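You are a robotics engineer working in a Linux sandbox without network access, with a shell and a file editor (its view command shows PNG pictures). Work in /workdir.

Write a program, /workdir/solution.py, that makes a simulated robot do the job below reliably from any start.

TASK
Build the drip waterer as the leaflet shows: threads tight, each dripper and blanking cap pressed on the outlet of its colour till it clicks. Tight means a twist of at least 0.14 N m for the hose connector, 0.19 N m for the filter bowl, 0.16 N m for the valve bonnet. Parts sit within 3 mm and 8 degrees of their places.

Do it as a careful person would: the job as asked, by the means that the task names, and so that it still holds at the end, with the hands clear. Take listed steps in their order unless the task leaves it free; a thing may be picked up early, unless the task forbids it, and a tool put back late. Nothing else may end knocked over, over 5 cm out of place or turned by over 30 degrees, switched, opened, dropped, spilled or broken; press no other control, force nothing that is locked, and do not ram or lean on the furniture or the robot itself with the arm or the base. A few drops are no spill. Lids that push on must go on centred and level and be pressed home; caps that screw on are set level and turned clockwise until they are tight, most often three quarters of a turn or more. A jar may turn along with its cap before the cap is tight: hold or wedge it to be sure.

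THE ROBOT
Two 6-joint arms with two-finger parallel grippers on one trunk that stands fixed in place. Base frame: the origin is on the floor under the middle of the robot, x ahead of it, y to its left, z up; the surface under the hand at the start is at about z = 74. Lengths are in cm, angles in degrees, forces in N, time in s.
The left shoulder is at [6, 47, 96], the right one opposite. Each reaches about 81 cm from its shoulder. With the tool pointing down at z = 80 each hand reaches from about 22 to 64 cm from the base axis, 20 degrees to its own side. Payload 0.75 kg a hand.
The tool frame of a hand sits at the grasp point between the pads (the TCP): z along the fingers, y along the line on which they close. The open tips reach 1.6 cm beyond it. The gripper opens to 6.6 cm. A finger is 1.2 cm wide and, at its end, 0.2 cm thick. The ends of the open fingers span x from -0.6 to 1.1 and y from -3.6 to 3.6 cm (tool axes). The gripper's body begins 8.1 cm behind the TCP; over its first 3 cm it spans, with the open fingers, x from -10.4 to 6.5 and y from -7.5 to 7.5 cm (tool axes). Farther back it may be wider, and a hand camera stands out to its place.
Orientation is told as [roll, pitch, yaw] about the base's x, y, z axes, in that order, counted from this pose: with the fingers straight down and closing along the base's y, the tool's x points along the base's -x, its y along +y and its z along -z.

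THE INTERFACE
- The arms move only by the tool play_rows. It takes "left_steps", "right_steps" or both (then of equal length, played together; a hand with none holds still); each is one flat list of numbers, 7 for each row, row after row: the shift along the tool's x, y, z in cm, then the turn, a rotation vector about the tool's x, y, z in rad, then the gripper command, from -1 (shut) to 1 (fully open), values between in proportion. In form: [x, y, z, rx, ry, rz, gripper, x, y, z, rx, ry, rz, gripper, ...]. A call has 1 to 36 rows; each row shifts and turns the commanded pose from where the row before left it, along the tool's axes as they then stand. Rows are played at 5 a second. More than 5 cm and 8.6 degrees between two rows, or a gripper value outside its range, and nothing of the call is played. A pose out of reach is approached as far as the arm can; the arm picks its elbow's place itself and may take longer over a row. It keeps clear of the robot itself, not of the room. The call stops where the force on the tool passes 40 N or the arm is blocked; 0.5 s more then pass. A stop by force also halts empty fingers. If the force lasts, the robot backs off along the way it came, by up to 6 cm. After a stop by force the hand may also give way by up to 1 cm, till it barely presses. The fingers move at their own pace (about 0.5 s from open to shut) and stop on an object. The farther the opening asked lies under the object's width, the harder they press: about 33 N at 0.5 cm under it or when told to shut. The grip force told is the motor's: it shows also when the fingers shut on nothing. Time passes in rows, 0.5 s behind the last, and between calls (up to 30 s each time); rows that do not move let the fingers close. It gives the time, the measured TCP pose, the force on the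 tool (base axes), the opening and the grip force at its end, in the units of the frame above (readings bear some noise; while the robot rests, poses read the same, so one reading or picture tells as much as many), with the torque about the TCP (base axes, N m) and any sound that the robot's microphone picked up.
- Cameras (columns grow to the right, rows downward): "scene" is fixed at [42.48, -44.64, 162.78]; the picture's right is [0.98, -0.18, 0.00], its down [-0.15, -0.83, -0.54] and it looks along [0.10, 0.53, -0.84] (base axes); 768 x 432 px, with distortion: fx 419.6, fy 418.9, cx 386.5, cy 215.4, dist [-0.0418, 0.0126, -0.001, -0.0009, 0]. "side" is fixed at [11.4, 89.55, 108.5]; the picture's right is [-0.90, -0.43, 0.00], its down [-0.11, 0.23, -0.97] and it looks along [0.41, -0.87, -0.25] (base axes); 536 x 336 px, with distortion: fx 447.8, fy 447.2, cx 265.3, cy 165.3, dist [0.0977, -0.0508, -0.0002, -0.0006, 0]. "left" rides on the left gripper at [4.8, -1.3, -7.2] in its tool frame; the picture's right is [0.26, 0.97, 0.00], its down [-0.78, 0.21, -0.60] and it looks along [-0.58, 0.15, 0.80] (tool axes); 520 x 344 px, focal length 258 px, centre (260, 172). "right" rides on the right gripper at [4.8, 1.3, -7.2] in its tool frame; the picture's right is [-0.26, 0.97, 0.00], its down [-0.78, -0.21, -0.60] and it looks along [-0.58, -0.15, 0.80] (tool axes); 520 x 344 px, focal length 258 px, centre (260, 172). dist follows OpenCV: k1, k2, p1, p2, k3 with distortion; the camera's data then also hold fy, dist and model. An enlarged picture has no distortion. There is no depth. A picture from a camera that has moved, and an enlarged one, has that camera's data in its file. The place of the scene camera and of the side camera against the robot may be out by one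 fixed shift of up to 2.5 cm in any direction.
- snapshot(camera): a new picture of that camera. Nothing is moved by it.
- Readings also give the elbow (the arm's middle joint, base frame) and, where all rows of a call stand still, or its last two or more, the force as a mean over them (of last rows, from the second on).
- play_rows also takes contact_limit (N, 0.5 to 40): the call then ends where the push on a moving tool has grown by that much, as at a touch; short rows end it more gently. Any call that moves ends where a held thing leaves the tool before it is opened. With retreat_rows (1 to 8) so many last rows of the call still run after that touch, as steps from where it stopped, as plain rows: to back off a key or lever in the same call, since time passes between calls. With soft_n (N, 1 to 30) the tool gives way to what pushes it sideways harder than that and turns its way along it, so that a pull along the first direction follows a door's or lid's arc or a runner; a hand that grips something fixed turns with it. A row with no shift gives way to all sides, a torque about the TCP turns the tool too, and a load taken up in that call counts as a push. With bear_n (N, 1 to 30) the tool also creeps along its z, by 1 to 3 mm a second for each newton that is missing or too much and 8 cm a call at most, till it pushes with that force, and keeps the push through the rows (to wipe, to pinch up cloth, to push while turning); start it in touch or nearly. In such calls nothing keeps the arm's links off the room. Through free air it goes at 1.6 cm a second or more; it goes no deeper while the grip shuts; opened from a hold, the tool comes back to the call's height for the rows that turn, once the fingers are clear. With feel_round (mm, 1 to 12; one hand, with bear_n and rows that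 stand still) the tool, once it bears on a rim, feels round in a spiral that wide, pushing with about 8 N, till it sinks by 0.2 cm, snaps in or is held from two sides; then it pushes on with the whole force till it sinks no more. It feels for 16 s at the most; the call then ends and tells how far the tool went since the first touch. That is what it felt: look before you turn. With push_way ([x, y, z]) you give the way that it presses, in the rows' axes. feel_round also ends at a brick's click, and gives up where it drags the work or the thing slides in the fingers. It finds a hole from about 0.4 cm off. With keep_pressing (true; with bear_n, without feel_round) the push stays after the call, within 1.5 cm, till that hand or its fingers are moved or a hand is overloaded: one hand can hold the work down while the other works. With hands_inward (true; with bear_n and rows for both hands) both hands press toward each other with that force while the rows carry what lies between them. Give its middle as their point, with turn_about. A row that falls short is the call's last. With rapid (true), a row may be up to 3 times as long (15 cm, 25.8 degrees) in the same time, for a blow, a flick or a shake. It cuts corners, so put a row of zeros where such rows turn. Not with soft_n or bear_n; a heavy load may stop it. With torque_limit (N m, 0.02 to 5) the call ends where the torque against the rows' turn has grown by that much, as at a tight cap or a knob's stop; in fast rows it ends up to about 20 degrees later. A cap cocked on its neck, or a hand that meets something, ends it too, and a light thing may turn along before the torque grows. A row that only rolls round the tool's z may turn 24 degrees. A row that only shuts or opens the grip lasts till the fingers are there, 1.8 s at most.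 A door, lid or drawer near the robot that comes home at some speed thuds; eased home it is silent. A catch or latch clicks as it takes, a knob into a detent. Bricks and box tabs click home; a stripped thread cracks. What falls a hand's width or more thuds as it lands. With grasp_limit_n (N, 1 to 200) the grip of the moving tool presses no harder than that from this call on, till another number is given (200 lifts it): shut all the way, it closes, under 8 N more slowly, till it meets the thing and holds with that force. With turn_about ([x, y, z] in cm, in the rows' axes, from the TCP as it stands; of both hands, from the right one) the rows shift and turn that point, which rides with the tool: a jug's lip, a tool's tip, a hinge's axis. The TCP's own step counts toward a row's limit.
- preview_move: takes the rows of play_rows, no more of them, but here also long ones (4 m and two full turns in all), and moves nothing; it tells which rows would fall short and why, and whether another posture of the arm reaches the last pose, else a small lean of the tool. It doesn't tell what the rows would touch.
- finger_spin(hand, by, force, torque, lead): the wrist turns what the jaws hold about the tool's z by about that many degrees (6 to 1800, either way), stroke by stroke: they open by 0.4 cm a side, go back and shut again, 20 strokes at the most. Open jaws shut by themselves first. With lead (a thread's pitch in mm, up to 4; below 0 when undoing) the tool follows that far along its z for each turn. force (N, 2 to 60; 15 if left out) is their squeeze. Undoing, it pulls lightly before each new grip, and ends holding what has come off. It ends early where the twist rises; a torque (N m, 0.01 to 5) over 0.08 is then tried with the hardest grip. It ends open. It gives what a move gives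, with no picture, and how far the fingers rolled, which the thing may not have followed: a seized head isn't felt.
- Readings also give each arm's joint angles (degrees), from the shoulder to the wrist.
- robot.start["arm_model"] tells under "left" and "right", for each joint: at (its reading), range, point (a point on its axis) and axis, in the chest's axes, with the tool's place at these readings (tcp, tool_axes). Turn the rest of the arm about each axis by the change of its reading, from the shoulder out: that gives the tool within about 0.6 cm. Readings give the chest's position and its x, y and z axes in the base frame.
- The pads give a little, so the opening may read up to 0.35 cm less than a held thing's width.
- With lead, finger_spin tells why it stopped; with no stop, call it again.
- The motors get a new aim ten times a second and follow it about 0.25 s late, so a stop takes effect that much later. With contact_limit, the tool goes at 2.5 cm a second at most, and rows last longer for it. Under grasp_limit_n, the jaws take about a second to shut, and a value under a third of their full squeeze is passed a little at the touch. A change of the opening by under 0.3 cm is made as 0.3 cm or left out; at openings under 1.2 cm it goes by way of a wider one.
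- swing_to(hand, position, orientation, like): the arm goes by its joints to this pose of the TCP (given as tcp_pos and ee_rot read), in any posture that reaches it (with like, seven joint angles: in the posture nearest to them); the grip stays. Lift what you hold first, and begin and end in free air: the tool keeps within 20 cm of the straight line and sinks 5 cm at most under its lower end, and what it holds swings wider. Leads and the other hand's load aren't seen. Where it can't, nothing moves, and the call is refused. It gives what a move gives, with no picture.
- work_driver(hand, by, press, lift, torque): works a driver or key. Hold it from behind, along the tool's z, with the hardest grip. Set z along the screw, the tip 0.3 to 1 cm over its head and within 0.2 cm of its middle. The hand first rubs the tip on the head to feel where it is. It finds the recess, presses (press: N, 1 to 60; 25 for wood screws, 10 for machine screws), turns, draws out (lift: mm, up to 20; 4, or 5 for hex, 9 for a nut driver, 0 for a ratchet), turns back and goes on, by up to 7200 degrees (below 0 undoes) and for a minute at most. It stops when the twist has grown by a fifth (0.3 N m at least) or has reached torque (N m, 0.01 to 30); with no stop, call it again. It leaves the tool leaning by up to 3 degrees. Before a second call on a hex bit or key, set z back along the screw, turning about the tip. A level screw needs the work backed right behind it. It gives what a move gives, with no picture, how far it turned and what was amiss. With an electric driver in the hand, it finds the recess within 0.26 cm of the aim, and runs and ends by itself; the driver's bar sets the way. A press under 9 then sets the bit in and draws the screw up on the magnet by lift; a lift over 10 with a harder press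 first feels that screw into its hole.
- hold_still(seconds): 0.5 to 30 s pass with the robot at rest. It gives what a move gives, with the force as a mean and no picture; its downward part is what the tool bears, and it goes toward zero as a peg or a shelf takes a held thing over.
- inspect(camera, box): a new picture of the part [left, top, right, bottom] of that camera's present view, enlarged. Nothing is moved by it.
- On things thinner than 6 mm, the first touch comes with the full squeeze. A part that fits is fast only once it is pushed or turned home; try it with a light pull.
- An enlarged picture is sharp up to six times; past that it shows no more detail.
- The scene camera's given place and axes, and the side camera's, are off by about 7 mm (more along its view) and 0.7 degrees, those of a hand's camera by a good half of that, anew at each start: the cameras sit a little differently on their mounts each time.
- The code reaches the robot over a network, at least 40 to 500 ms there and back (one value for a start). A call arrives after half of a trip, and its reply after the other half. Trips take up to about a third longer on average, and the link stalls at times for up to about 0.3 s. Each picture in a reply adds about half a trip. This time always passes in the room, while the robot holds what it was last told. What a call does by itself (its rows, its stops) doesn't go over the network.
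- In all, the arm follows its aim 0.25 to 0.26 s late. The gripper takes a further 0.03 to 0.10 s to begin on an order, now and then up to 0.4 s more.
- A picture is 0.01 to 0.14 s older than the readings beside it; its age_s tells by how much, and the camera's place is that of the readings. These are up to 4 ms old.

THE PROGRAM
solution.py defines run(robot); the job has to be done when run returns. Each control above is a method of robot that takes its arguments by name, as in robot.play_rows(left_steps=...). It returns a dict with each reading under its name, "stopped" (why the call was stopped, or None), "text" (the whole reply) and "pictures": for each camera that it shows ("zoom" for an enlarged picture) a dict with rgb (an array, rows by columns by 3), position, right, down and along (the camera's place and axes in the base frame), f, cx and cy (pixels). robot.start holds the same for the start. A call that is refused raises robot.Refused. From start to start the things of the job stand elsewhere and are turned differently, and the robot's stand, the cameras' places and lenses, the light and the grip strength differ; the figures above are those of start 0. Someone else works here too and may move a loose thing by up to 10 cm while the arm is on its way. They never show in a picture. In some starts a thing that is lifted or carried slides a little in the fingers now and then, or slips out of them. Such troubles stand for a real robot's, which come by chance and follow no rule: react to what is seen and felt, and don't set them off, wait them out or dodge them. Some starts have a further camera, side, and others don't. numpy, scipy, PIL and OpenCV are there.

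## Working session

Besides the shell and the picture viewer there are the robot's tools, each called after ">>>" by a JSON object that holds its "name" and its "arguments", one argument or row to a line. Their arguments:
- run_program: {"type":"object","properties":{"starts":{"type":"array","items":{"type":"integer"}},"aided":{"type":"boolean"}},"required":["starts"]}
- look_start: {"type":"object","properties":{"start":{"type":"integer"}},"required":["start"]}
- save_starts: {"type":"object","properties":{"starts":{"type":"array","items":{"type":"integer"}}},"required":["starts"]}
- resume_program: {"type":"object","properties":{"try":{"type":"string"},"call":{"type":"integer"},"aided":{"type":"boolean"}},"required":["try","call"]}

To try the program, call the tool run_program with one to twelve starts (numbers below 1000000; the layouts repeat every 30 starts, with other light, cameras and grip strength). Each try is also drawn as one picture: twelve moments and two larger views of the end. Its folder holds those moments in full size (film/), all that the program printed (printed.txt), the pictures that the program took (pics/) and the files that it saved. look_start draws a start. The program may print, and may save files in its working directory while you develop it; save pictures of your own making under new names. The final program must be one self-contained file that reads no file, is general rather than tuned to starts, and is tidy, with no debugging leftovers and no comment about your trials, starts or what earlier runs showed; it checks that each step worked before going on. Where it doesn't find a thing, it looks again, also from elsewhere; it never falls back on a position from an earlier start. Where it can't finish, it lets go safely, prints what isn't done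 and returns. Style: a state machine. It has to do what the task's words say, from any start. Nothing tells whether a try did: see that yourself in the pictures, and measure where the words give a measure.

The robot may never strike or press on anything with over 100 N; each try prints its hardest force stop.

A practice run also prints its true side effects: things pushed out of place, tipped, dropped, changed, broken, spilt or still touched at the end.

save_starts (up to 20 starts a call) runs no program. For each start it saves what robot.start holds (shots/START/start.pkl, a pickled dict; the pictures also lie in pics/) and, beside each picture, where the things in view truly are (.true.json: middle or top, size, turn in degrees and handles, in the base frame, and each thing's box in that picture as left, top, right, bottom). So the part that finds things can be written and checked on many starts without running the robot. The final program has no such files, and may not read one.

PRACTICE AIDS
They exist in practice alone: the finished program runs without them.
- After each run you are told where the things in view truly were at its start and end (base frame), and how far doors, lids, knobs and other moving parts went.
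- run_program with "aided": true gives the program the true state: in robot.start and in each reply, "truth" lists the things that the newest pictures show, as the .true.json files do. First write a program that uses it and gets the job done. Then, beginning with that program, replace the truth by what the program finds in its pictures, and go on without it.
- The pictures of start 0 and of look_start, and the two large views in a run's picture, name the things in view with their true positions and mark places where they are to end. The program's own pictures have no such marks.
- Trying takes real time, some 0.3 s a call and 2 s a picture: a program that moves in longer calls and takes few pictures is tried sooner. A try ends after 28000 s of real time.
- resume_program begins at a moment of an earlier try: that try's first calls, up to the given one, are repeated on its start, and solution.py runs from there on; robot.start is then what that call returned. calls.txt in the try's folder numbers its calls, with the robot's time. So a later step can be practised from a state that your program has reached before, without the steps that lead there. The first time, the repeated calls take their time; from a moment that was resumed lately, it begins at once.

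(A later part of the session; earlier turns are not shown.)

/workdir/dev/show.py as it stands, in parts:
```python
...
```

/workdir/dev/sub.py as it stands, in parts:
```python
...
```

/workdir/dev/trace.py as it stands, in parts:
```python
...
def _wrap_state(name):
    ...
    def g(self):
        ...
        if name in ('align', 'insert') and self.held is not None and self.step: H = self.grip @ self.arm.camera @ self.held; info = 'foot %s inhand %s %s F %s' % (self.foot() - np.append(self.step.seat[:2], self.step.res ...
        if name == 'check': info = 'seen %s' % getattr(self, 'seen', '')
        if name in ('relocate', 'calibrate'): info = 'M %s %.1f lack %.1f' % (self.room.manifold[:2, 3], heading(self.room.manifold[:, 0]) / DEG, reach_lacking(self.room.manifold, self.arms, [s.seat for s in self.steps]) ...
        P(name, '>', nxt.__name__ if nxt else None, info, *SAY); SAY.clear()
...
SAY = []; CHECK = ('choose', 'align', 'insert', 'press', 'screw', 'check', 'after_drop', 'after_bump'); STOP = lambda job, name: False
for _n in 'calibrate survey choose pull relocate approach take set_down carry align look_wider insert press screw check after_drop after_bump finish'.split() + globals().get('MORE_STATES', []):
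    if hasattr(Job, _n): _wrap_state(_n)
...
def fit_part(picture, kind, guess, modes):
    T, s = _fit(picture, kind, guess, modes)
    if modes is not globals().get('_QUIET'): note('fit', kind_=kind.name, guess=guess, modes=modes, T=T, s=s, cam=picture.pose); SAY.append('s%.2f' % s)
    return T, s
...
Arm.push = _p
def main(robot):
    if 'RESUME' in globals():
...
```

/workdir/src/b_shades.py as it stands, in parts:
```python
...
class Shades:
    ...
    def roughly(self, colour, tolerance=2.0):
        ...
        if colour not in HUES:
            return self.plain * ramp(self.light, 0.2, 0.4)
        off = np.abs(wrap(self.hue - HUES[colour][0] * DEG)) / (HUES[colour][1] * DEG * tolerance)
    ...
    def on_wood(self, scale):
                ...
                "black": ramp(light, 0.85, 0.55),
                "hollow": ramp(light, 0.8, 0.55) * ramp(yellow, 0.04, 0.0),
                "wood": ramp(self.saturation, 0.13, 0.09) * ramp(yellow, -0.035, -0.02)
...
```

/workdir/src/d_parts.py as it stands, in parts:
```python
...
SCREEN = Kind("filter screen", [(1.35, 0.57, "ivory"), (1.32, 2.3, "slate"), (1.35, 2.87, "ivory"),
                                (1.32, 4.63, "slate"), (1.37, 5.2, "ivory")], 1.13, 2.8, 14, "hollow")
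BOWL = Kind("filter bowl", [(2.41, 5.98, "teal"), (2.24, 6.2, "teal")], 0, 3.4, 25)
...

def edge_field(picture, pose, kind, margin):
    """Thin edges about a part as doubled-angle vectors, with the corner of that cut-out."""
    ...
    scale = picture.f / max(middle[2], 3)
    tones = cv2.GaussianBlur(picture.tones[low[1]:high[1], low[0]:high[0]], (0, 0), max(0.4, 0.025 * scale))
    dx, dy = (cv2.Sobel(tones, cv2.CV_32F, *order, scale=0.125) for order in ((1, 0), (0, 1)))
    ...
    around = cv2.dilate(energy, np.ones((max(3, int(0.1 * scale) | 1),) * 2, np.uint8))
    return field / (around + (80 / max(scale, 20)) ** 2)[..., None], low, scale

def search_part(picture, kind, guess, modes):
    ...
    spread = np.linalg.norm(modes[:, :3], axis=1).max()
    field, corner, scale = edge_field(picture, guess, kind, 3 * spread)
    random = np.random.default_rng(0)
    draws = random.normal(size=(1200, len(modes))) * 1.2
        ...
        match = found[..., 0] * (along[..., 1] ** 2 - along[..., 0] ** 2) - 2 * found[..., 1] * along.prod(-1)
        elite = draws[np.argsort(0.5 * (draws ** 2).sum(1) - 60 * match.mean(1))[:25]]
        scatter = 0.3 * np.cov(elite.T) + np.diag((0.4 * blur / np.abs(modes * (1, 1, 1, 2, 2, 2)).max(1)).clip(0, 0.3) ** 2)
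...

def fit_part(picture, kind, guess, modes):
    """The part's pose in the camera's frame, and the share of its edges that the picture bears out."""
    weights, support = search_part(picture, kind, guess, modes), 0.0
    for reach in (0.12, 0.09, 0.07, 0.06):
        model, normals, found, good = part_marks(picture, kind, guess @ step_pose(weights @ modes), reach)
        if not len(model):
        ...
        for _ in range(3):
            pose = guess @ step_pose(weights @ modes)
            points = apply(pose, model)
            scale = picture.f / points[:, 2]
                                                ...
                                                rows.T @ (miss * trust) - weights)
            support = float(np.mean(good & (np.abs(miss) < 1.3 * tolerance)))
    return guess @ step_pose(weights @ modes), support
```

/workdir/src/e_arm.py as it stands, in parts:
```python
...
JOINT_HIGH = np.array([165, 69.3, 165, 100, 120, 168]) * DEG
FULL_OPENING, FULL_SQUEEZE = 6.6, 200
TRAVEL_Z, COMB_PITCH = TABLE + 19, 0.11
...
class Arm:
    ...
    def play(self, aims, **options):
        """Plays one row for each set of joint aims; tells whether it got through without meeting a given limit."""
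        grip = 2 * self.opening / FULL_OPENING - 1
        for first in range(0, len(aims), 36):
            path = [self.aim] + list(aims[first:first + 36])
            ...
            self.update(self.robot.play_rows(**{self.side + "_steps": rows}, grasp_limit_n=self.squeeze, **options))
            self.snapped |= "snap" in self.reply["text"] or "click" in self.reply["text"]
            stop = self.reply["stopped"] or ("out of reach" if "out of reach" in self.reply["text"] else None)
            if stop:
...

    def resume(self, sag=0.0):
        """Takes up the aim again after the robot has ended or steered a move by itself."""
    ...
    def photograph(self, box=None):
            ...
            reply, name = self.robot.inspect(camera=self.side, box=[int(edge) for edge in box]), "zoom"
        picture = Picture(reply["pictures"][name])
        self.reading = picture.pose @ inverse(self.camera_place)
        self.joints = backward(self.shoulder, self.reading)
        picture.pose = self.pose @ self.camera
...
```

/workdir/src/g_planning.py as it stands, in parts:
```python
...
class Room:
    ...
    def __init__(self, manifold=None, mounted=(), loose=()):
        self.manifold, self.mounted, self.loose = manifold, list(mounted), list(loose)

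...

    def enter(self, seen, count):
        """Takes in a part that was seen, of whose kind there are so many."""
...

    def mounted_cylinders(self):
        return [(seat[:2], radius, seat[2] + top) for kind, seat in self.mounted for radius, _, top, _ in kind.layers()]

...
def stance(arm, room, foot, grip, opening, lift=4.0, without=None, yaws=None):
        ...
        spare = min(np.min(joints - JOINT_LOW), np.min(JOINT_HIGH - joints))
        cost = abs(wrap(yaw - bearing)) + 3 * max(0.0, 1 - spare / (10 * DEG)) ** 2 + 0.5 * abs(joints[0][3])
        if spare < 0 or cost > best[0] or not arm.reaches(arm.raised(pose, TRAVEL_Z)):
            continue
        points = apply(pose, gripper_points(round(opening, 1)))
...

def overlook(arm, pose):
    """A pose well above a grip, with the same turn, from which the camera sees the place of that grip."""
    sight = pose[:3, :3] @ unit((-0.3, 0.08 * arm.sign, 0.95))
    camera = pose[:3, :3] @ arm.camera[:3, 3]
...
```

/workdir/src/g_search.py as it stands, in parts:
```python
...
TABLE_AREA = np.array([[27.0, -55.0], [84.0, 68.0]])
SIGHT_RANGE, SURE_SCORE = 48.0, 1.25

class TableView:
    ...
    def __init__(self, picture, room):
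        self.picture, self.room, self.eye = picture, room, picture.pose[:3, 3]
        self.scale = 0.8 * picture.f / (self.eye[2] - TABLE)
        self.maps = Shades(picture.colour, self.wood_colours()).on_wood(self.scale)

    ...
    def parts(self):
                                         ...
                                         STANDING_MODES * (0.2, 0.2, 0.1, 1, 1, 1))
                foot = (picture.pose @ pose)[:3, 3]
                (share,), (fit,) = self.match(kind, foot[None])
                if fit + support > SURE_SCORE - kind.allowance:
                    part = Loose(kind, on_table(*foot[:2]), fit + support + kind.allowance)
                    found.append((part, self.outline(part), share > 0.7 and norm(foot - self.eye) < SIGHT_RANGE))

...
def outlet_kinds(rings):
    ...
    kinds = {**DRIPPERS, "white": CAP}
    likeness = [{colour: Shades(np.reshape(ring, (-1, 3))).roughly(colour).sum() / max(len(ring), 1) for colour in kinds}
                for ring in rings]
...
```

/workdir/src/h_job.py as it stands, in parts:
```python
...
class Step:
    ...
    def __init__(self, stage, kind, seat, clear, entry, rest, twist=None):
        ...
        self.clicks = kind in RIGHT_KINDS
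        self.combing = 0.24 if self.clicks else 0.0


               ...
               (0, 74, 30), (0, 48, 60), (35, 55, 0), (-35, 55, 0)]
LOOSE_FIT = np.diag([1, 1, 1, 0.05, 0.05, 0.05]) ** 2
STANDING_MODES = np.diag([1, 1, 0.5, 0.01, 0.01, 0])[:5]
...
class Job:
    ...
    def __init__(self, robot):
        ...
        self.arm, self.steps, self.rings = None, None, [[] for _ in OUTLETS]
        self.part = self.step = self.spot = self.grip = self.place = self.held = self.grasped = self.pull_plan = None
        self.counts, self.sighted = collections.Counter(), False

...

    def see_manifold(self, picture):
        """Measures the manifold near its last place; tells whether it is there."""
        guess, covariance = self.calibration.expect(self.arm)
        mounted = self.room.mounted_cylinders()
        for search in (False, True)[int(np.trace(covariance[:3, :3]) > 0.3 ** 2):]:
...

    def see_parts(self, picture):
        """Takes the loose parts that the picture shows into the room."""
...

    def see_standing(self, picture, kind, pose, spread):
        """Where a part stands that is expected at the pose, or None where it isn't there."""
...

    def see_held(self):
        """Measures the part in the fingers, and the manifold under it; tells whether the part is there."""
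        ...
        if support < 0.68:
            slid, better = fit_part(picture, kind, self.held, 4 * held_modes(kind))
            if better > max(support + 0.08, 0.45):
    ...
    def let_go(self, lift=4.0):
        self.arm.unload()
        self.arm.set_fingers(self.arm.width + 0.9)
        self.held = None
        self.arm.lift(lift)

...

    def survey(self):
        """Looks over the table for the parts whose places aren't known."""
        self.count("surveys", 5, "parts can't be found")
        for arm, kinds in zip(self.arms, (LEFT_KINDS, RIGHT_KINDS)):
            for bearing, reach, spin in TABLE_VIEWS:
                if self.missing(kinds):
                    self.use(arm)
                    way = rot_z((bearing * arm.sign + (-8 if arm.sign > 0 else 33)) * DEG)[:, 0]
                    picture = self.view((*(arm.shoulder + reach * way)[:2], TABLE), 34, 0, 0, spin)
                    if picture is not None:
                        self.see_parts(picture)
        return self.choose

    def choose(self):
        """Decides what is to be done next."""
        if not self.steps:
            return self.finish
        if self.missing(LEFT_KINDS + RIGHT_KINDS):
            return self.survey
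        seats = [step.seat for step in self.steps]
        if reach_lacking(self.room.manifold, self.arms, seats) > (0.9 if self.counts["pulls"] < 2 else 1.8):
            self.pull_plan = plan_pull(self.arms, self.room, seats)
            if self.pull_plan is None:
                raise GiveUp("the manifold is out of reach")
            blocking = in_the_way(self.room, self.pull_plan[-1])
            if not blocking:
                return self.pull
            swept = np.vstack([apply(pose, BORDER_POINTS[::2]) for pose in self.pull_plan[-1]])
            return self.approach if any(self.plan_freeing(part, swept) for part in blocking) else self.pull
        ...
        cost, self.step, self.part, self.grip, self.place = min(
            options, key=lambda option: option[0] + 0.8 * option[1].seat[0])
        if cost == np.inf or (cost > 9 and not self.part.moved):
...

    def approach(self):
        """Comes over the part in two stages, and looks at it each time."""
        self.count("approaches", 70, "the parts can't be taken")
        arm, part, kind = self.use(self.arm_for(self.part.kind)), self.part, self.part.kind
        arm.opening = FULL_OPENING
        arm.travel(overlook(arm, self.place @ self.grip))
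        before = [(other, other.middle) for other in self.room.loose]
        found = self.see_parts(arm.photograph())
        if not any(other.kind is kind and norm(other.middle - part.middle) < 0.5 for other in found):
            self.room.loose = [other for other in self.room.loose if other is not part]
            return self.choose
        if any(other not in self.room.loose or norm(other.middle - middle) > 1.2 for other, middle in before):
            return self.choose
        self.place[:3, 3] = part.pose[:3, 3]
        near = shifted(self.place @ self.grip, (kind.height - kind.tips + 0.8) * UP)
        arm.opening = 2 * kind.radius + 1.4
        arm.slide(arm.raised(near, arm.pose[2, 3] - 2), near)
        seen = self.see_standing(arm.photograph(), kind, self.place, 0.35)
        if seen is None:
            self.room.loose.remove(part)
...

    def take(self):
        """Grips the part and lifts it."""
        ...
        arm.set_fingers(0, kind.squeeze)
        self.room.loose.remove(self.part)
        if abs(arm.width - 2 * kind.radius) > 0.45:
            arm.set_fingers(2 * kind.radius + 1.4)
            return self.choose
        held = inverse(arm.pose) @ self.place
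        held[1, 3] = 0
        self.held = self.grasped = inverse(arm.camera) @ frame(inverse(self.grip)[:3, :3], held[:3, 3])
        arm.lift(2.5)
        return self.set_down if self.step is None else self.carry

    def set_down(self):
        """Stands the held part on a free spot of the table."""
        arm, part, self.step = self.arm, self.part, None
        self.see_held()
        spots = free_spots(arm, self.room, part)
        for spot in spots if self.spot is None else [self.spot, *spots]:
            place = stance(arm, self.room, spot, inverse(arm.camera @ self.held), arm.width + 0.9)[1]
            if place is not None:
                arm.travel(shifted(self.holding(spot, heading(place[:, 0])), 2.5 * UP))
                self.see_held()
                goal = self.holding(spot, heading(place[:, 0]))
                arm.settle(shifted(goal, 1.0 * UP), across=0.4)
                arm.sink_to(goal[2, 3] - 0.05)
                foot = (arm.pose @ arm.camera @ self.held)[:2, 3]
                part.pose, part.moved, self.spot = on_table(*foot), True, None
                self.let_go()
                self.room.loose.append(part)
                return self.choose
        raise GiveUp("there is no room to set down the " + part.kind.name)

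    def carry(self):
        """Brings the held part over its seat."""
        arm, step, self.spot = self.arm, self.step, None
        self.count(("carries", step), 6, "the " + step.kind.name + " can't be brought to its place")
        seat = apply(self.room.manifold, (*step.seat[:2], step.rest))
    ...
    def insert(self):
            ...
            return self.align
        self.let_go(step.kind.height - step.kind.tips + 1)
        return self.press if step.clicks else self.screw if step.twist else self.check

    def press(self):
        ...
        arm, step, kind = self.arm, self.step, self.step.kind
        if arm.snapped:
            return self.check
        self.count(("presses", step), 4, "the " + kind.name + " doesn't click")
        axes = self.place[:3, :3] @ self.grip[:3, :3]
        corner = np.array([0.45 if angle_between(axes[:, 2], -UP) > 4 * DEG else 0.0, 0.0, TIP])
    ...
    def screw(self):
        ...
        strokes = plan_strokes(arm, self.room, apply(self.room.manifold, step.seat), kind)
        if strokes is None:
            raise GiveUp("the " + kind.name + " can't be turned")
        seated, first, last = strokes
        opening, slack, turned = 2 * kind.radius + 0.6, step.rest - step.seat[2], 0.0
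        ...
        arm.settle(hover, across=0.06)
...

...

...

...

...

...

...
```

```bash
cd /workdir && python3 - <<'E'
exec(open('dev/sub.py').read())
f='src/d_parts.py'
sub(f,'14, "hollow")','14, "hollow", 0.1)')
sub('src/b_shades.py','ramp(yellow, 0.04, 0.0),','np.maximum(ramp(yellow, 0.05, 0.01), ramp(light, 0.3, 0.2)),')
between(f,'def edge_field','    tones = cv2','''def visible_skin(picture, kind, pose):
    """Points of the part's own colour that the picture can show, with their shares of its area."""
    eye = inverse(pose)[:3, 3]
    points = kind.skin @ rot_z(heading(eye)).T
    areas = kind.skin_areas @ (norm(eye[:2]), max(eye[2] - kind.height, 0))
    keep = picture.sees(apply(pose, points)) & ~kind.hides(points, eye) & ~np.isin(kind.skin_colours, ("black", "hollow"))
    return points[keep], areas[keep] / max(areas[keep].sum(), 1e-6)


def cut_out(picture, pose, kind, margin):
    """Maps of the picture about a part: thin edges as doubled-angle vectors, and likeness to the part's colour.

    Gives also their corner and the pixels to the cm."""
    middle = apply(pose, kind.height / 2 * UP)
    half = (np.hypot(kind.radius, kind.height / 2) + margin) * picture.f / max(middle[2], 3) * 1.3
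    low = np.clip(picture.project(middle) - half, 0, picture.size - 8).astype(int)
    high = np.clip(picture.project(middle) + half, low + 8, picture.size).astype(int)
    scale = picture.f / max(middle[2], 3)
    tint = Shades(picture.colour[low[1]:high[1], low[0]:high[0]]).roughly(kind.key)
''')
sub(f,'[..., None], low, scale','[..., None], tint, low, scale')
sub(f,'''    field, corner, scale = edge_field(picture, guess, kind, 3 * spread)
''','''    field, tint, corner, scale = cut_out(picture, guess, kind, 3 * spread)
    skin, areas = visible_skin(picture, kind, guess)
''')
sub(f,'''        elite = draws[np.argsort(0.5 * (draws ** 2).sum(1) - 60 * match.mean(1))[:25]]''','''        scores = 60 * match.mean(1) - 0.5 * (draws ** 2).sum(1)
        if len(skin):
            patches = skin @ turns.transpose(0, 2, 1) + apply(guess, steps[:, :3])[:, None]
            scores += 25 * np.minimum(sample(tint, picture.project(patches) - corner) @ areas, 0.85)
        elite = draws[np.argsort(-scores)[:25]]''')
sub(f,'''    return guess @ step_pose(weights @ modes), support''','''    pose = guess @ step_pose(weights @ modes)
    return pose, support * float(ramp(likeness(picture, kind, pose), 0.25, 0.55))''')
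sub(f,'def fit_part(','''def likeness(picture, kind, pose):
    """The share of the part's visible surface that has about its colour."""
    skin, areas = visible_skin(picture, kind, pose)
    if not len(skin):
        return 0.0
    return float(Shades(sample(picture.colour, picture.project(apply(pose, skin))[None])[0]).roughly(kind.key) @ areas)


def fit_part(''')
sub('src/g_search.py','''        self.picture, self.room, self.eye = picture, room, picture.pose[:3, 3]
''','''        self.picture, self.room, self.eye = picture, room, picture.pose[:3, 3]
        picture.hidden = cv2.dilate(picture.hidden, np.ones((11, 11), np.uint8))
''')
sub('src/g_search.py','share > 0.7 and','share > (0.7 if kind.key in HUES else 0.85) and')
E
cat > tmp/ev3.py <<'E'
exec(open('/workdir/dev/load.py').read())
import os
out=[]
for run in sorted(r for r in os.listdir('/workdir/runs') if r[:3] in('024','025'))[int(sys.argv[1])::2]:
    log=getlog(run);S={e['n']:(e,n) for e,n in shots(run)}
    for x in log:
        if x['kind']=='note' and x['tag']=='fit' and x['n'] in S:
            e,n=S[x['n']];p=picture_of(e,n);k=KIND[x['kind_']]
            T,s=fit_part(p,k,x['guess'],x['modes'])
            out.append((run,x['n'],k.name,e['tag'].split(' ')[0],x['modes'][0,0],x['s'],s,likeness(p,k,x['T']),likeness(p,k,T),norm((T-x['T'])[:3,3]),T,x['T']))
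pickle.dump(out,open(f'/workdir/tmp/f{sys.argv[1]}.pkl','wb'))
E
export OMP_NUM_THREADS=1 OPENBLAS_NUM_THREADS=1; python3 tmp/ev3.py 0 & python3 tmp/ev3.py 1; wait; cat > tmp/ev4.py <<'E'
exec(open('/workdir/dev/load.py').read())
O=pickle.load(open('tmp/f0.pkl','rb'))+pickle.load(open('tmp/f1.pkl','rb'))
for k in KIND:
    print('%-15s'%k,end=' ')
    for tags in(('approach',),('align','insert','set_down'),('check',)):
        R=[o for o in O if o[2]==k and o[3] in tags and o[4]<.7]
        print(len(R),np.percentile([o[8] for o in R],[0,5,50]),'mv',sum(o[9]>.1 for o in R),end=' | ')
    print()
B=[o for o in O if o[9]>.25 or o[6]<o[5]-.1];print(len(B))
ims=[]
for o in B[:18]:
    e,n=[s for s in shots(o[0]) if s[0]['n']==o[1]][0];p=picture_of(e,n);k=KIND[o[2]]
    for T,s,l in((o[11],o[5],o[7]),(o[10],o[6],o[8])):
        im=overlay(p,k,T,125,half=np.hypot(k.radius,k.height/2)+.6);cv2.putText(im,'%s %d %.2f %.2f'%(o[0][9:],o[1],s,l),(1,10),0,.35,(0,255,255));cv2.putText(im,'%s %.1f'%(o[3],o[4]),(1,122),0,.35,(0,255,255));ims.append(im)
save(ims,12,125)
E
rm -f tmp/a.png; python3 tmp/ev4.py
```

```text
filter screen   20 [0.99 0.99 1.  ] mv 7 | 86 [0.49 0.53 0.84] mv 15 | 18 [0.58 0.61 0.71] mv 8 | 
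filter bowl     21 [0.   0.   0.96] mv 1 | 70 [0.92 0.94 1.  ] mv 0 | 18 [0.99 0.99 0.99] mv 0 | 
valve piston    34 [0.   0.97 1.  ] mv 12 | 119 [0.55 0.61 0.82] mv 40 | 18 [0.69 0.71 0.75] mv 6 | 
valve spring    21 [0.95 0.98 1.  ] mv 7 | 82 [0.33 0.52 0.81] mv 17 | 17 [0.86 0.88 0.98] mv 8 | 
valve bonnet    19 [1. 1. 1.] mv 8 | 77 [0.83 0.93 0.95] mv 3 | 16 [0.97 0.99 1.  ] mv 7 | 
hose connector  20 [0.99 0.99 1.  ] mv 0 | 81 [0.89 0.93 0.98] mv 0 | 16 [0.98 0.98 1.  ] mv 0 | 
red dripper     20 [0.97 0.98 1.  ] mv 0 | 59 [0.88 0.89 0.94] mv 0 | 15 [0.94 0.94 1.  ] mv 0 | 
green dripper   16 [0.93 0.95 0.97] mv 0 | 52 [0.71 0.78 0.88] mv 0 | 15 [0.98 0.98 1.  ] mv 0 | 
yellow dripper  20 [0.   0.92 0.99] mv 0 | 55 [0.93 0.94 0.97] mv 0 | 14 [0.96 0.96 0.99] mv 0 | 
blue dripper    15 [0.99 0.99 1.  ] mv 0 | 51 [0.82 0.87 0.94] mv 0 | 14 [1. 1. 1.] mv 0 | 
blanking cap    38 [1. 1. 1.] mv 0 | 108 [0.59 0.77 0.93] mv 1 | 23 [0.97 0.98 1.  ] mv 0 | 
55
```

View /workdir/tmp/a.png

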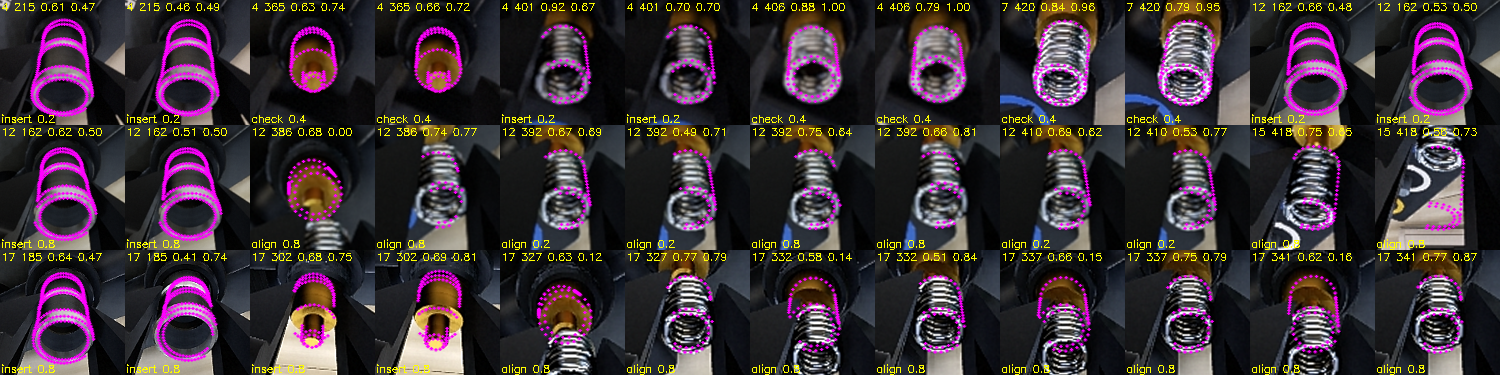

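```bash
cd /workdir && python3 - <<'E'
exec(open('dev/sub.py').read())
sub('src/b_shades.py','''            return self.plain * ramp(self.light, 0.2, 0.4)''','''            return np.maximum(ramp(self.saturation, 0.24, 0.16), ramp(self.light, 0.25, 0.15))''')
f='src/d_parts.py'
sub(f,'scores += 25 * np.minimum(sample(tint, picture.project(patches) - corner) @ areas, 0.85)','scores += 50 * np.minimum(sample(tint, picture.project(patches) - corner) @ areas, 0.7)')
sub(f,'ramp(likeness(picture, kind, pose), 0.25, 0.55)','ramp(likeness(picture, kind, pose), 0.3, 0.6)')
sub('src/g_search.py','Shades(np.reshape(ring, (-1, 3))).roughly(colour).sum()','Shades(np.reshape(ring, (-1, 3))).roughly(colour).sum()')
s=open('tmp/ev3.py').read().replace("T,s=fit_part(p,k,x['guess'],x['modes'])","T,s=fit_part(p,k,x['guess'],x['modes']*(np.array([[3.5],[1],[3],[3.5],[1]])/4 if x['modes'][0,0]>.7 else 1))");open('tmp/ev3.py','w').write(s)
E
export OMP_NUM_THREADS=1 OPENBLAS_NUM_THREADS=1; python3 tmp/ev3.py 0 & python3 tmp/ev3.py 1; wait; rm -f tmp/a.png; python3 tmp/ev4.py
```

```text
filter screen   20 [1. 1. 1.] mv 7 | 86 [1. 1. 1.] mv 12 | 18 [1. 1. 1.] mv 8 | 
filter bowl     21 [0.   0.   0.96] mv 1 | 70 [0.92 0.94 1.  ] mv 0 | 18 [0.99 0.99 0.99] mv 0 | 
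valve piston    34 [0.   0.97 1.  ] mv 12 | 119 [0.55 0.61 0.82] mv 35 | 18 [0.69 0.71 0.74] mv 7 | 
valve spring    21 [1. 1. 1.] mv 7 | 82 [0.56 0.93 1.  ] mv 14 | 17 [0.95 0.97 1.  ] mv 8 | 
valve bonnet    19 [1. 1. 1.] mv 8 | 77 [1. 1. 1.] mv 3 | 16 [1. 1. 1.] mv 7 | 
hose connector  20 [0.99 0.99 1.  ] mv 0 | 81 [0.89 0.93 0.98] mv 0 | 16 [0.98 0.98 1.  ] mv 0 | 
red dripper     20 [0.97 0.98 1.  ] mv 0 | 59 [0.88 0.89 0.94] mv 0 | 15 [0.94 0.94 1.  ] mv 0 | 
green dripper   16 [0.93 0.94 0.97] mv 0 | 52 [0.71 0.78 0.88] mv 0 | 15 [0.98 0.98 1.  ] mv 0 | 
yellow dripper  20 [0.   0.92 0.99] mv 0 | 55 [0.93 0.94 0.97] mv 0 | 14 [0.96 0.96 0.99] mv 0 | 
blue dripper    15 [0.99 0.99 1.  ] mv 0 | 51 [0.82 0.87 0.94] mv 0 | 14 [1. 1. 1.] mv 0 | 
blanking cap    38 [1. 1. 1.] mv 0 | 108 [0.85 1.   1.  ] mv 0 | 23 [1. 1. 1.] mv 0 | 
37
```

View /workdir/tmp/a.png

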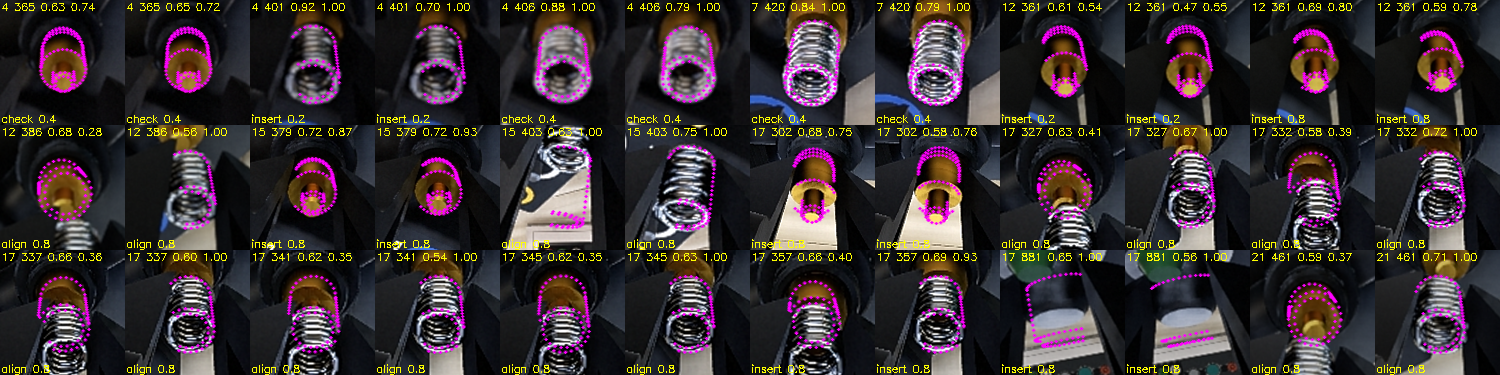

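```bash
cd /workdir && python3 - <<'E'
exec(open('dev/sub.py').read())
f='src/d_parts.py'
sub(f,'''    weights, support = search_part(picture, kind, guess, modes), 0.0
''','''    weights, support = search_part(picture, kind, guess, modes), 0.0
    expected = 0.9 * len(visible_edges(picture, kind, guess)[0])
''')
sub(f,'support = float(np.mean(good & (np.abs(miss) < 1.3 * tolerance)))','support = float(np.sum(good & (np.abs(miss) < 1.3 * tolerance)) / max(len(model), expected))')
E
rm -f tmp/a.png; python3 - <<'E'
exec(open('/workdir/dev/load.py').read())
O=pickle.load(open('tmp/f0.pkl','rb'))+pickle.load(open('tmp/f1.pkl','rb'))
for k in KIND:
    R=[o for o in O if o[2]==k and o[0][:3]=='025' and o[4]<.7 and o[3] in('align','insert')];print(k,len(R),np.percentile([o[9] for o in R],[50,90,100]),np.percentile([o[6] for o in R],[0,5,50]))
print([(o[1],o[4],round(o[5],2)) for o in O if o[0]=='025_start17' and 870<o[1]<900])
E
python3 dev/show.py 025_start17 875-895 3 3
```

```text
filter screen 52 [0. 0. 0.] [0.61 0.65 0.74]
filter bowl 43 [0. 0. 0.] [0.73 0.75 0.84]
valve piston 59 [0.  0.  0.1] [0.47 0.58 0.83]
valve spring 51 [0. 0. 0.] [0.57 0.59 0.7 ]
valve bonnet 41 [0. 0. 0.] [0.83 0.83 0.88]
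hose connector 44 [0. 0. 0.] [0.76 0.77 0.81]
red dripper 29 [0. 0. 0.] [0.78 0.8  0.86]
green dripper 31 [0. 0. 0.] [0.75 0.78 0.81]
yellow dripper 29 [0. 0. 0.] [0.83 0.84 0.9 ]
blue dripper 28 [0. 0. 0.] [0.77 0.8  0.87]
blanking cap 57 [0. 0. 0.] [0.6  0.8  0.86]
[(872, np.float64(0.2), 0.81), (881, np.float64(0.2), 0.6), (881, np.float64(0.8), 0.65), (897, np.float64(0.4), 0.89)]
```

View /workdir/tmp/a.png

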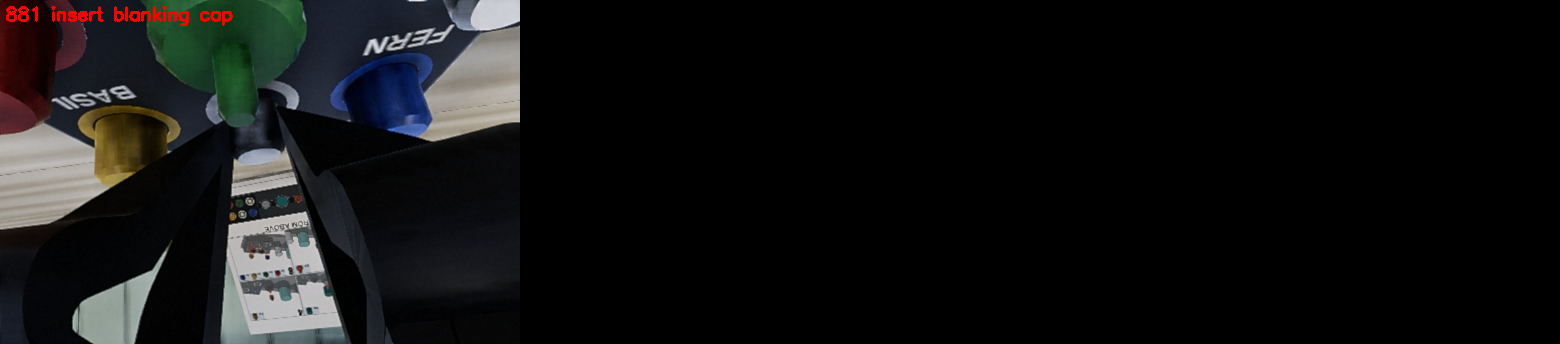

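```bash
cd /workdir && python3 - <<'E'
exec(open('dev/sub.py').read())
f='src/g_search.py'
sub(f,'SIGHT_RANGE, SURE_SCORE = 48.0, 1.25','SIGHT_RANGE, FAIR_SCORE, SURE_SCORE = 48.0, 1.08, 1.27')
sub(f,'''                foot = (picture.pose @ pose)[:3, 3]
                (share,), (fit,) = self.match(kind, foot[None])
                if fit + support > SURE_SCORE - kind.allowance:
                    part = Loose(kind, on_table(*foot[:2]), fit + support + kind.allowance)
                    found.append''','''                foot = (picture.pose @ pose)[:3, 3]
                (share,), (fit,) = self.match(kind, foot[None])
                part = Loose(kind, on_table(*foot[:2]), fit + support + kind.allowance)
                if part.score > FAIR_SCORE:
                    found.append''')
f='src/g_planning.py'
between(f,'    def enter(self, seen, count)','    def mounted_cylinders','''    def update(self, view):
        """Takes in what a view of the table shows; tells which parts have come, gone or moved."""
        gone, changed = [part for part in self.loose if view.in_plain_view(part)], []
        for seen in view.parts():
            near = [part for part in self.loose
                    if norm((part.middle - seen.middle)[:2]) < 0.8 * (part.kind.radius + seen.kind.radius) + 0.3]
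            same = next((part for part in near if part.kind is seen.kind), None)
            seen.score -= 0.12 * sum(kind is seen.kind and norm(place - seen.middle) < 2 for kind, place in self.doubts)
            if same is not None:
                changed += [same] if norm(same.middle - seen.middle) > 1.0 else []
                same.pose, same.score, gone = seen.pose, seen.score, [part for part in gone if part is not same]
            elif seen.score > max([SURE_SCORE] + [part.score for part in near if part not in gone]):
                self.loose.append(seen)
                changed, gone = changed + [seen], gone + near
        self.loose = [part for part in self.loose if part not in gone]
        return changed + gone

    def doubt(self, part):
        """Forgets a part that isn't where it seemed to be."""
        self.loose = [other for other in self.loose if other is not part]
        self.doubts.append((part.kind, part.middle))

''')
sub(f,'self.manifold, self.mounted, self.loose = manifold, list(mounted), list(loose)','self.manifold, self.mounted, self.loose, self.doubts = manifold, list(mounted), list(loose), []')
between(f,'\n\ndef overlook',None,'')
sub(f,'''+ 0.5 * abs(joints[0][3])
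''','''+ 0.5 * abs(joints[0][3])
        cost += max(0.0, joints[0][1] - JOINT_HIGH[1] + 1.8 * DEG) / DEG
''')
f='src/e_arm.py'
sub(f,'''        grip = 2 * self.opening / FULL_OPENING - 1
''','''        grip, aims = 2 * self.opening / FULL_OPENING - 1, np.clip(aims, AIM_LOW, AIM_HIGH)
''')
sub(f,'FULL_OPENING, FULL_SQUEEZE =','''AIM_LOW = np.array([-174.5, -103.5, 14, -180, -104.5, -174.5]) * DEG
AIM_HIGH = np.array([174.5, 69.9, 177.5, 180, 125.5, 174.5]) * DEG
FULL_OPENING, FULL_SQUEEZE =''')
f='src/h_job.py'
between(f,'    def see_parts(','    def see_standing','')
sub(f,'self.held, 4 * held_modes(kind))','self.held, held_modes(kind) * [[3.5], [1], [3], [3.5], [1]])')
between(f,'    def survey(self)','        seats = [step.seat','''    def survey(self):
        """Looks over the table for the parts whose places aren't known, each time from other places."""
        self.count("surveys", 14, "parts can't be found")
        distance, swerve, twirl = SURVEY_ROUNDS[self.counts["vain surveys"] % len(SURVEY_ROUNDS)]
        for arm, kinds in zip(self.arms, (LEFT_KINDS, RIGHT_KINDS)):
            for bearing, reach, spin in TABLE_VIEWS:
                if self.missing(kinds):
                    self.use(arm)
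                    way = rot_z(((bearing + swerve) * arm.sign + (-8 if arm.sign > 0 else 33)) * DEG)[:, 0]
                    picture = self.view((*(arm.shoulder + reach * way)[:2], TABLE), distance, 0, 0, spin + twirl)
                    if picture is not None:
                        self.room.update(TableView(picture, self.room))
        self.lacking = self.missing(LEFT_KINDS + RIGHT_KINDS)
        if self.lacking:
            self.count("vain surveys", 5, "the %s can't be found" % self.lacking[0].name)
        return self.choose

    def choose(self):
        """Decides what is to be done next."""
        if not self.steps:
            return self.finish
        if self.released:
            return self.check
        due = [step.kind for step in self.steps if step.stage == self.steps[0].stage]
        if (any(kind not in self.lacking for kind in self.missing(LEFT_KINDS + RIGHT_KINDS))
                or not any(part.kind in due for part in self.room.loose)):
            return self.survey
''')
sub(f,'key=lambda option: option[0] + 0.8 * option[1].seat[0])','key=lambda option: option[0] + 0.8 * option[1].seat[0] - 10 * min(option[2].score, 1.5))')
between(f,'    def approach(self)','    def take(self)','''    def approach(self):
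        """Looks at the part and its neighbours from above, comes over it and looks again."""
        arm, part, kind = self.use(self.arm_for(self.part.kind)), self.part, self.part.kind
        self.count(("approaches", kind), 24, "the " + kind.name + " can't be taken")
        yaw = (0, 25, -25)[sum(doubted is kind for doubted, _ in self.room.doubts) % 3]
        picture = next(filter(None, (self.view(part.middle, distance, 0, yaw) for distance in (23, 29, 35))), None)
        if picture and any(norm(other.middle - part.middle) < 14 for other in self.room.update(TableView(picture, self.room))):
            return self.choose
        self.place[:3, 3] = part.pose[:3, 3]
        arm.opening = 2 * kind.radius + 1.4
        arm.travel(shifted(self.place @ self.grip, (kind.height - kind.tips + 0.8) * UP))
        seen = self.see_standing(arm.photograph(), kind, self.place, 0.35)
        if seen is None:
            self.room.doubt(part)
            return self.choose
        self.place[:3, 3] = np.append(seen[:2, 3], TABLE + np.clip(seen[2, 3] - TABLE, -0.3, 0.3))
        return self.take

''')
sub(f,'''        self.room.loose.remove(self.part)
        if abs(arm.width - 2 * kind.radius) > 0.45:
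            arm.set_fingers(2 * kind.radius + 1.4)
            return self.choose
''','''        if abs(arm.width - 2 * kind.radius) > 0.45:
            arm.set_fingers(max(arm.width, 2 * kind.radius) + 1.4)
            self.room.doubt(self.part)
            return self.choose
        self.room.loose.remove(self.part)
''')
sub(f,'''LOOSE_FIT =''','''# Rounds of such views: distance, then added bearing and spin in degrees.
SURVEY_ROUNDS = [(34, 0, 0), (27, 11, 40), (30, -11, -40)]
LOOSE_FIT =''')
sub(f,'self.counts, self.sighted = collections.Counter(), False','self.counts, self.lacking, self.sighted, self.released = collections.Counter(), [], False, False')
sub(f,'''        self.let_go(step.kind.height - step.kind.tips + 1)
''','''        self.released = True
        self.let_go(step.kind.height - step.kind.tips + 1)
''')
sub(f,'''        self.steps.remove(step)
''','''        self.steps.remove(step)
        self.released = False
''')
f='dev/trace.py'
sub(f,"def main(robot):","""_upd = Room.update
def _u(self, view):
    n = len(SAY); r = _upd(self, view); del SAY[n:]
    SAY.extend('%s%s@%d,%d:%.2f' % ('+' if p in self.loose else '-', p.kind.name.replace('dripper', '').split()[-1], *p.middle[:2], p.score) for p in r); SAY.append('/'); return r
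Room.update = _u
_parts = TableView.parts
def _pp(self):
    globals()['_QUIET'] = True
    try: return _parts(self)
    finally: globals()['_QUIET'] = False
TableView.parts = _pp
def main(robot):""")
sub(f,"if modes is not globals().get('_QUIET'):","if not globals().get('_QUIET'):")
sub(f,"if name in ('relocate', 'calibrate'): info =","if name == 'calibrate': SAY.append([s.kind.name[:3] for s in sorted(self.steps[6:], key=lambda s: (-s.seat[1], s.seat[0]))])\n        if name in ('relocate', 'calibrate'): info =")
E
dev/build.sh dev/harness.py dev/trace.py; python3 - <<'E'
exec(open('/workdir/dev/load.py').read())
# outlet kinds offline
for f in sorted(glob.glob('data/02[45]*.pkl')):
    rings=[[] for _ in OUTLETS]
    for d in pickle.load(open(f,'rb')):
        if d['e']['tag'].startswith('calibrate') and d['n']['M'] is not None:
            p=picture_of(d['e'],d['n']);G=inverse(p.pose)@d['n']['M'];pose,_,m,x=fit_manifold([p],G,LOOSE_FIT)
            if m>.6*x:
                for r,c in zip(rings,ring_colours(p,pose,[])): r+=list(c)
    K=outlet_kinds(rings);print(''.join(k.name[0] if k is not CAP else 'w' for k in K),end=' ')
print([[round(float(Shades(np.reshape(r,(-1,3))).roughly(c).mean()),2) for c in('blue','white','yellow','green','red')] for r in rings])
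E
```

```text
2094 solution.py
bwywgr bwywgr bwywgr bwywgr bwywgr bwywgr bwywgr bwywgr bwywgr bwywgr bwywgr bwywgr bwywgr bwywgr bwywgr bwywgr bwywgr bwywgr [[1.0, 0.0, 0.0, 0.0, 0.0], [0.0, 1.0, 0.0, 0.0, 0.0], [0.0, 0.66, 0.96, 0.0, 0.0], [0.0, 1.0, 0.0, 0.0, 0.0], [0.0, 0.32, 0.0, 1.0, 0.0], [0.0, 0.0, 0.0, 0.0, 1.0]]
```

```bash
cd /workdir && python3 - <<'E'
exec(open('dev/sub.py').read())
f='src/h_job.py'
sub(f,'''        if self.released:
            return self.check
''','''        if self.released:
            return self.recheck
''')
sub(f,'''        self.combing = 0.24 if self.clicks else 0.0
''','''        self.combing, self.fast, self.tries = 0.24 if self.clicks else 0.0, False, 0
''')
sub(f,'''        self.released = True
        self.let_go(step.kind.height - step.kind.tips + 1)
        return self.press if step.clicks else self.screw if step.twist else self.check
''','''        self.released, step.fast = True, arm.snapped if step.clicks else not step.twist
        self.let_go(step.kind.height - step.kind.tips + 1)
        return self.check if step.fast else self.press if step.clicks else self.screw
''')
sub(f,'''        if arm.snapped:
            return self.check
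        self.count(("presses", step), 4, "the " + kind.name + " doesn't click")
''','''        step.tries += 1
''')
sub(f,'''        arm.unload()
        arm.lift(hover[2, 3] + 0.8 - arm.pose[2, 3])
        return self.check if arm.snapped else self.press
''','''        step.fast = arm.snapped
        arm.unload()
        arm.lift(hover[2, 3] + 0.8 - arm.pose[2, 3])
        return self.check
''')
sub(f,'''        if strokes is None:
            raise GiveUp("the " + kind.name + " can't be turned")
''','''        step.tries += 1
        if strokes is None:
            raise GiveUp("the " + kind.name + " can't be turned")
''')
between(f,'        while turned < 4.6','    def tighten','''        while turned < 4.6 * 2 * np.pi:
            arm.sink_to(seated[2, 3] + slack * max(1 - turned / (6 * np.pi), 0))
            arm.set_fingers(0, FULL_SQUEEZE)
            if abs(arm.width - 2 * kind.radius) > 0.45:
                arm.set_fingers(max(opening, arm.width + 0.6))
                break
            begin, stroke = arm.joints[5], last - arm.joints[5]
            free = arm.push(-slack * stroke / (6 * np.pi) * UP, roll=stroke, roll_step=8 * DEG, torque_limit=0.17)
            step.fast = (not free or arm.twist > 0.6 * step.twist) and self.tighten(last + 6 * DEG)
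            turned += arm.joints[5] - begin
            arm.set_fingers(opening)
            if step.fast:
                break
            arm.push((0, 0, 0), roll=first - arm.aim[5])
        arm.lift(kind.height - kind.tips + 1)
        return self.check

''')
between(f,'    def check(self)','    def after_drop','''    def check(self):
        """Looks whether the part is home on its seat."""
        seen = self.see_seated(self.arm.photograph())
        return self.tick_off if self.step.fast and seen is not None and norm(seen) < 0.45 else self.recheck

    def recheck(self):
        """Looks at the seat from above; goes on with the part where it is there, else searches for it."""
        arm, step, kind = self.use(self.arm_for(self.step.kind)), self.step, self.step.kind
        slack = 0.0 if step.fast else step.rest - step.seat[2]
        for yaw in (0, 30, -30):
            picture = self.view(apply(self.room.manifold, step.seat + kind.height / 2 * UP), 18, 10, yaw)
            seen = None if picture is None else self.see_seated(picture, slack / 2)
            if seen is not None and norm(seen[:2]) < 0.45:
                break
        else:
            if step.fast and step.tries:
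                return self.tick_off
            self.released = step.fast = False
            return self.choose
        if step.twist and seen[2] > 0.35:
            step.fast = False
        if step.fast or step.tries >= 4:
            return self.tick_off
        self.place[:3, 3] = apply(self.room.manifold, step.seat)
        arm.travel(shifted(self.place @ self.grip, (kind.height + 2) * UP))
        return self.press if step.clicks else self.screw

    def tick_off(self):
        """Closes the step."""
        if not self.step.fast:
            print("Not done: the %s is on its seat, but not fast." % self.step.kind.name)
        self.room.mounted.append((self.step.kind, self.step.seat))
        self.steps.remove(self.step)
        self.released = False
        return self.choose

''')
sub(f,'''    def see_held(self):''','''    def see_seated(self, picture, above=0.0):
        """Measures the manifold, and how far the part stands off its seat; None where it isn't there."""
        step = self.step
        self.calibration.relocate(self.room.manifold, 0.4, 1.2 * DEG)
        self.see_manifold(picture, [(step.kind, step.seat)])
        seat = self.room.manifold @ frame(None, step.seat)
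        seen = self.see_standing(picture, step.kind, shifted(seat, above * UP), 0.4 + above / 2)
        return None if seen is None else (inverse(seat) @ seen)[:3, 3]

    def see_held(self):''')
sub(f,'def see_manifold(self, picture):','def see_manifold(self, picture, added=()):')
sub(f,'mounted = self.room.mounted_cylinders()','mounted = self.room.mounted_cylinders(added)')
sub('src/g_planning.py','''    def mounted_cylinders(self):
        return [(seat[:2], radius, seat[2] + top) for kind, seat in self.mounted for radius, _, top, _ in kind.layers()]''','''    def mounted_cylinders(self, added=()):
        return [(seat[:2], radius, seat[2] + top) for kind, seat in [*self.mounted, *added]
                for radius, _, top, _ in kind.layers()]''')
# set_down always ends with the part let go
between(f,'    def set_down(self)','    def carry(self)','''    def set_down(self):
        """Stands the held part on a free spot of the table."""
        arm, part, self.step = self.arm, self.part, None
        self.see_held()
        spots = [*([] if self.spot is None else [self.spot]), *free_spots(arm, self.room, part)]
        for held, spot in itertools.product((self.held, self.taken), spots):
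            place = stance(arm, self.room, spot, inverse(arm.camera @ held), arm.width + 0.9)[1]
            if place is not None:
                self.held = self.grasped = held
                arm.travel(shifted(self.holding(spot, heading(place[:, 0])), 2.5 * UP))
                self.see_held()
                goal = self.holding(spot, heading(place[:, 0]))
                arm.settle(shifted(goal, 1.0 * UP), across=0.4)
                arm.sink_to(goal[2, 3] - 0.05)
                foot = (arm.pose @ arm.camera @ self.held)[:2, 3]
                part.pose, part.moved, self.spot = on_table(*foot), True, None
                self.room.loose.append(part)
                self.let_go()
                return self.choose
        self.count("put back", 3, "there is no room to set down the " + part.kind.name)
        self.held, self.spot = self.taken, part.pose[:3, 3]
        return self.set_down

''')
sub(f,'''        self.count("put back", 3, "there is no room to set down the " + part.kind.name)
        self.held, self.spot = self.taken, part.pose[:3, 3]
        return self.set_down
''','''        raise GiveUp("there is no room to set down the " + part.kind.name)
''')
sub(f,"*free_spots(arm, self.room, part)]","*free_spots(arm, self.room, part), part.pose[:3, 3]]")
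sub(f,'self.held = self.grasped = inverse(arm.camera) @ frame(','self.held = self.grasped = self.taken = inverse(arm.camera) @ frame(')
sub(f,'''        self.part = self.step = self.spot = self.grip = self.place = self.held = self.grasped = self.pull_plan = None
''','''        self.part = self.step = self.spot = self.grip = self.place = self.pull_plan = None
        self.held = self.grasped = self.taken = None
''')
f='src/e_arm.py'
sub(f,'''            self.snapped |= "snap" in self.reply["text"] or "click" in self.reply["text"]
''','''            self.listen(self.reply)
''')
sub(f,'''    def resume(self''','''    def listen(self, reply):
        self.snapped |= "snap" in reply["text"] or "click" in reply["text"]

    def resume(self''')
sub(f,'''        picture = Picture(reply["pictures"][name])
''','''        picture = Picture(reply["pictures"][name])
        self.listen(reply)
''')
f='dev/trace.py'
sub(f,"        if name == 'check': info = 'seen %s' % getattr(self, 'seen', '')\n","")
sub(f,"screw check after_drop after_bump finish'","screw check recheck after_drop after_bump finish'")
sub(f,"_upd = Room.update","""_ss = Job.see_seated
def _s2(self, *a):
    r = _ss(self, *a); SAY.append('seen %s' % r); return r
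Job.see_seated = _s2
_upd = Room.update""")
E
grep -n 'def photograph' -A8 src/e_arm.py | head -12; dev/build.sh dev/harness.py dev/trace.py
```

```text
328:    def photograph(self, box=None):
329-        """A picture of the hand's camera, or of a part of its view, with the fingers masked."""
330-        self.play([self.aim])
331-        if box is None:
332-            reply, name = self.robot.snapshot(camera=self.side), self.side
333-        else:
334-            reply, name = self.robot.inspect(camera=self.side, box=[int(edge) for edge in box]), "zoom"
335-        picture = Picture(reply["pictures"][name])
336-        self.listen(reply)
2137 solution.py
```

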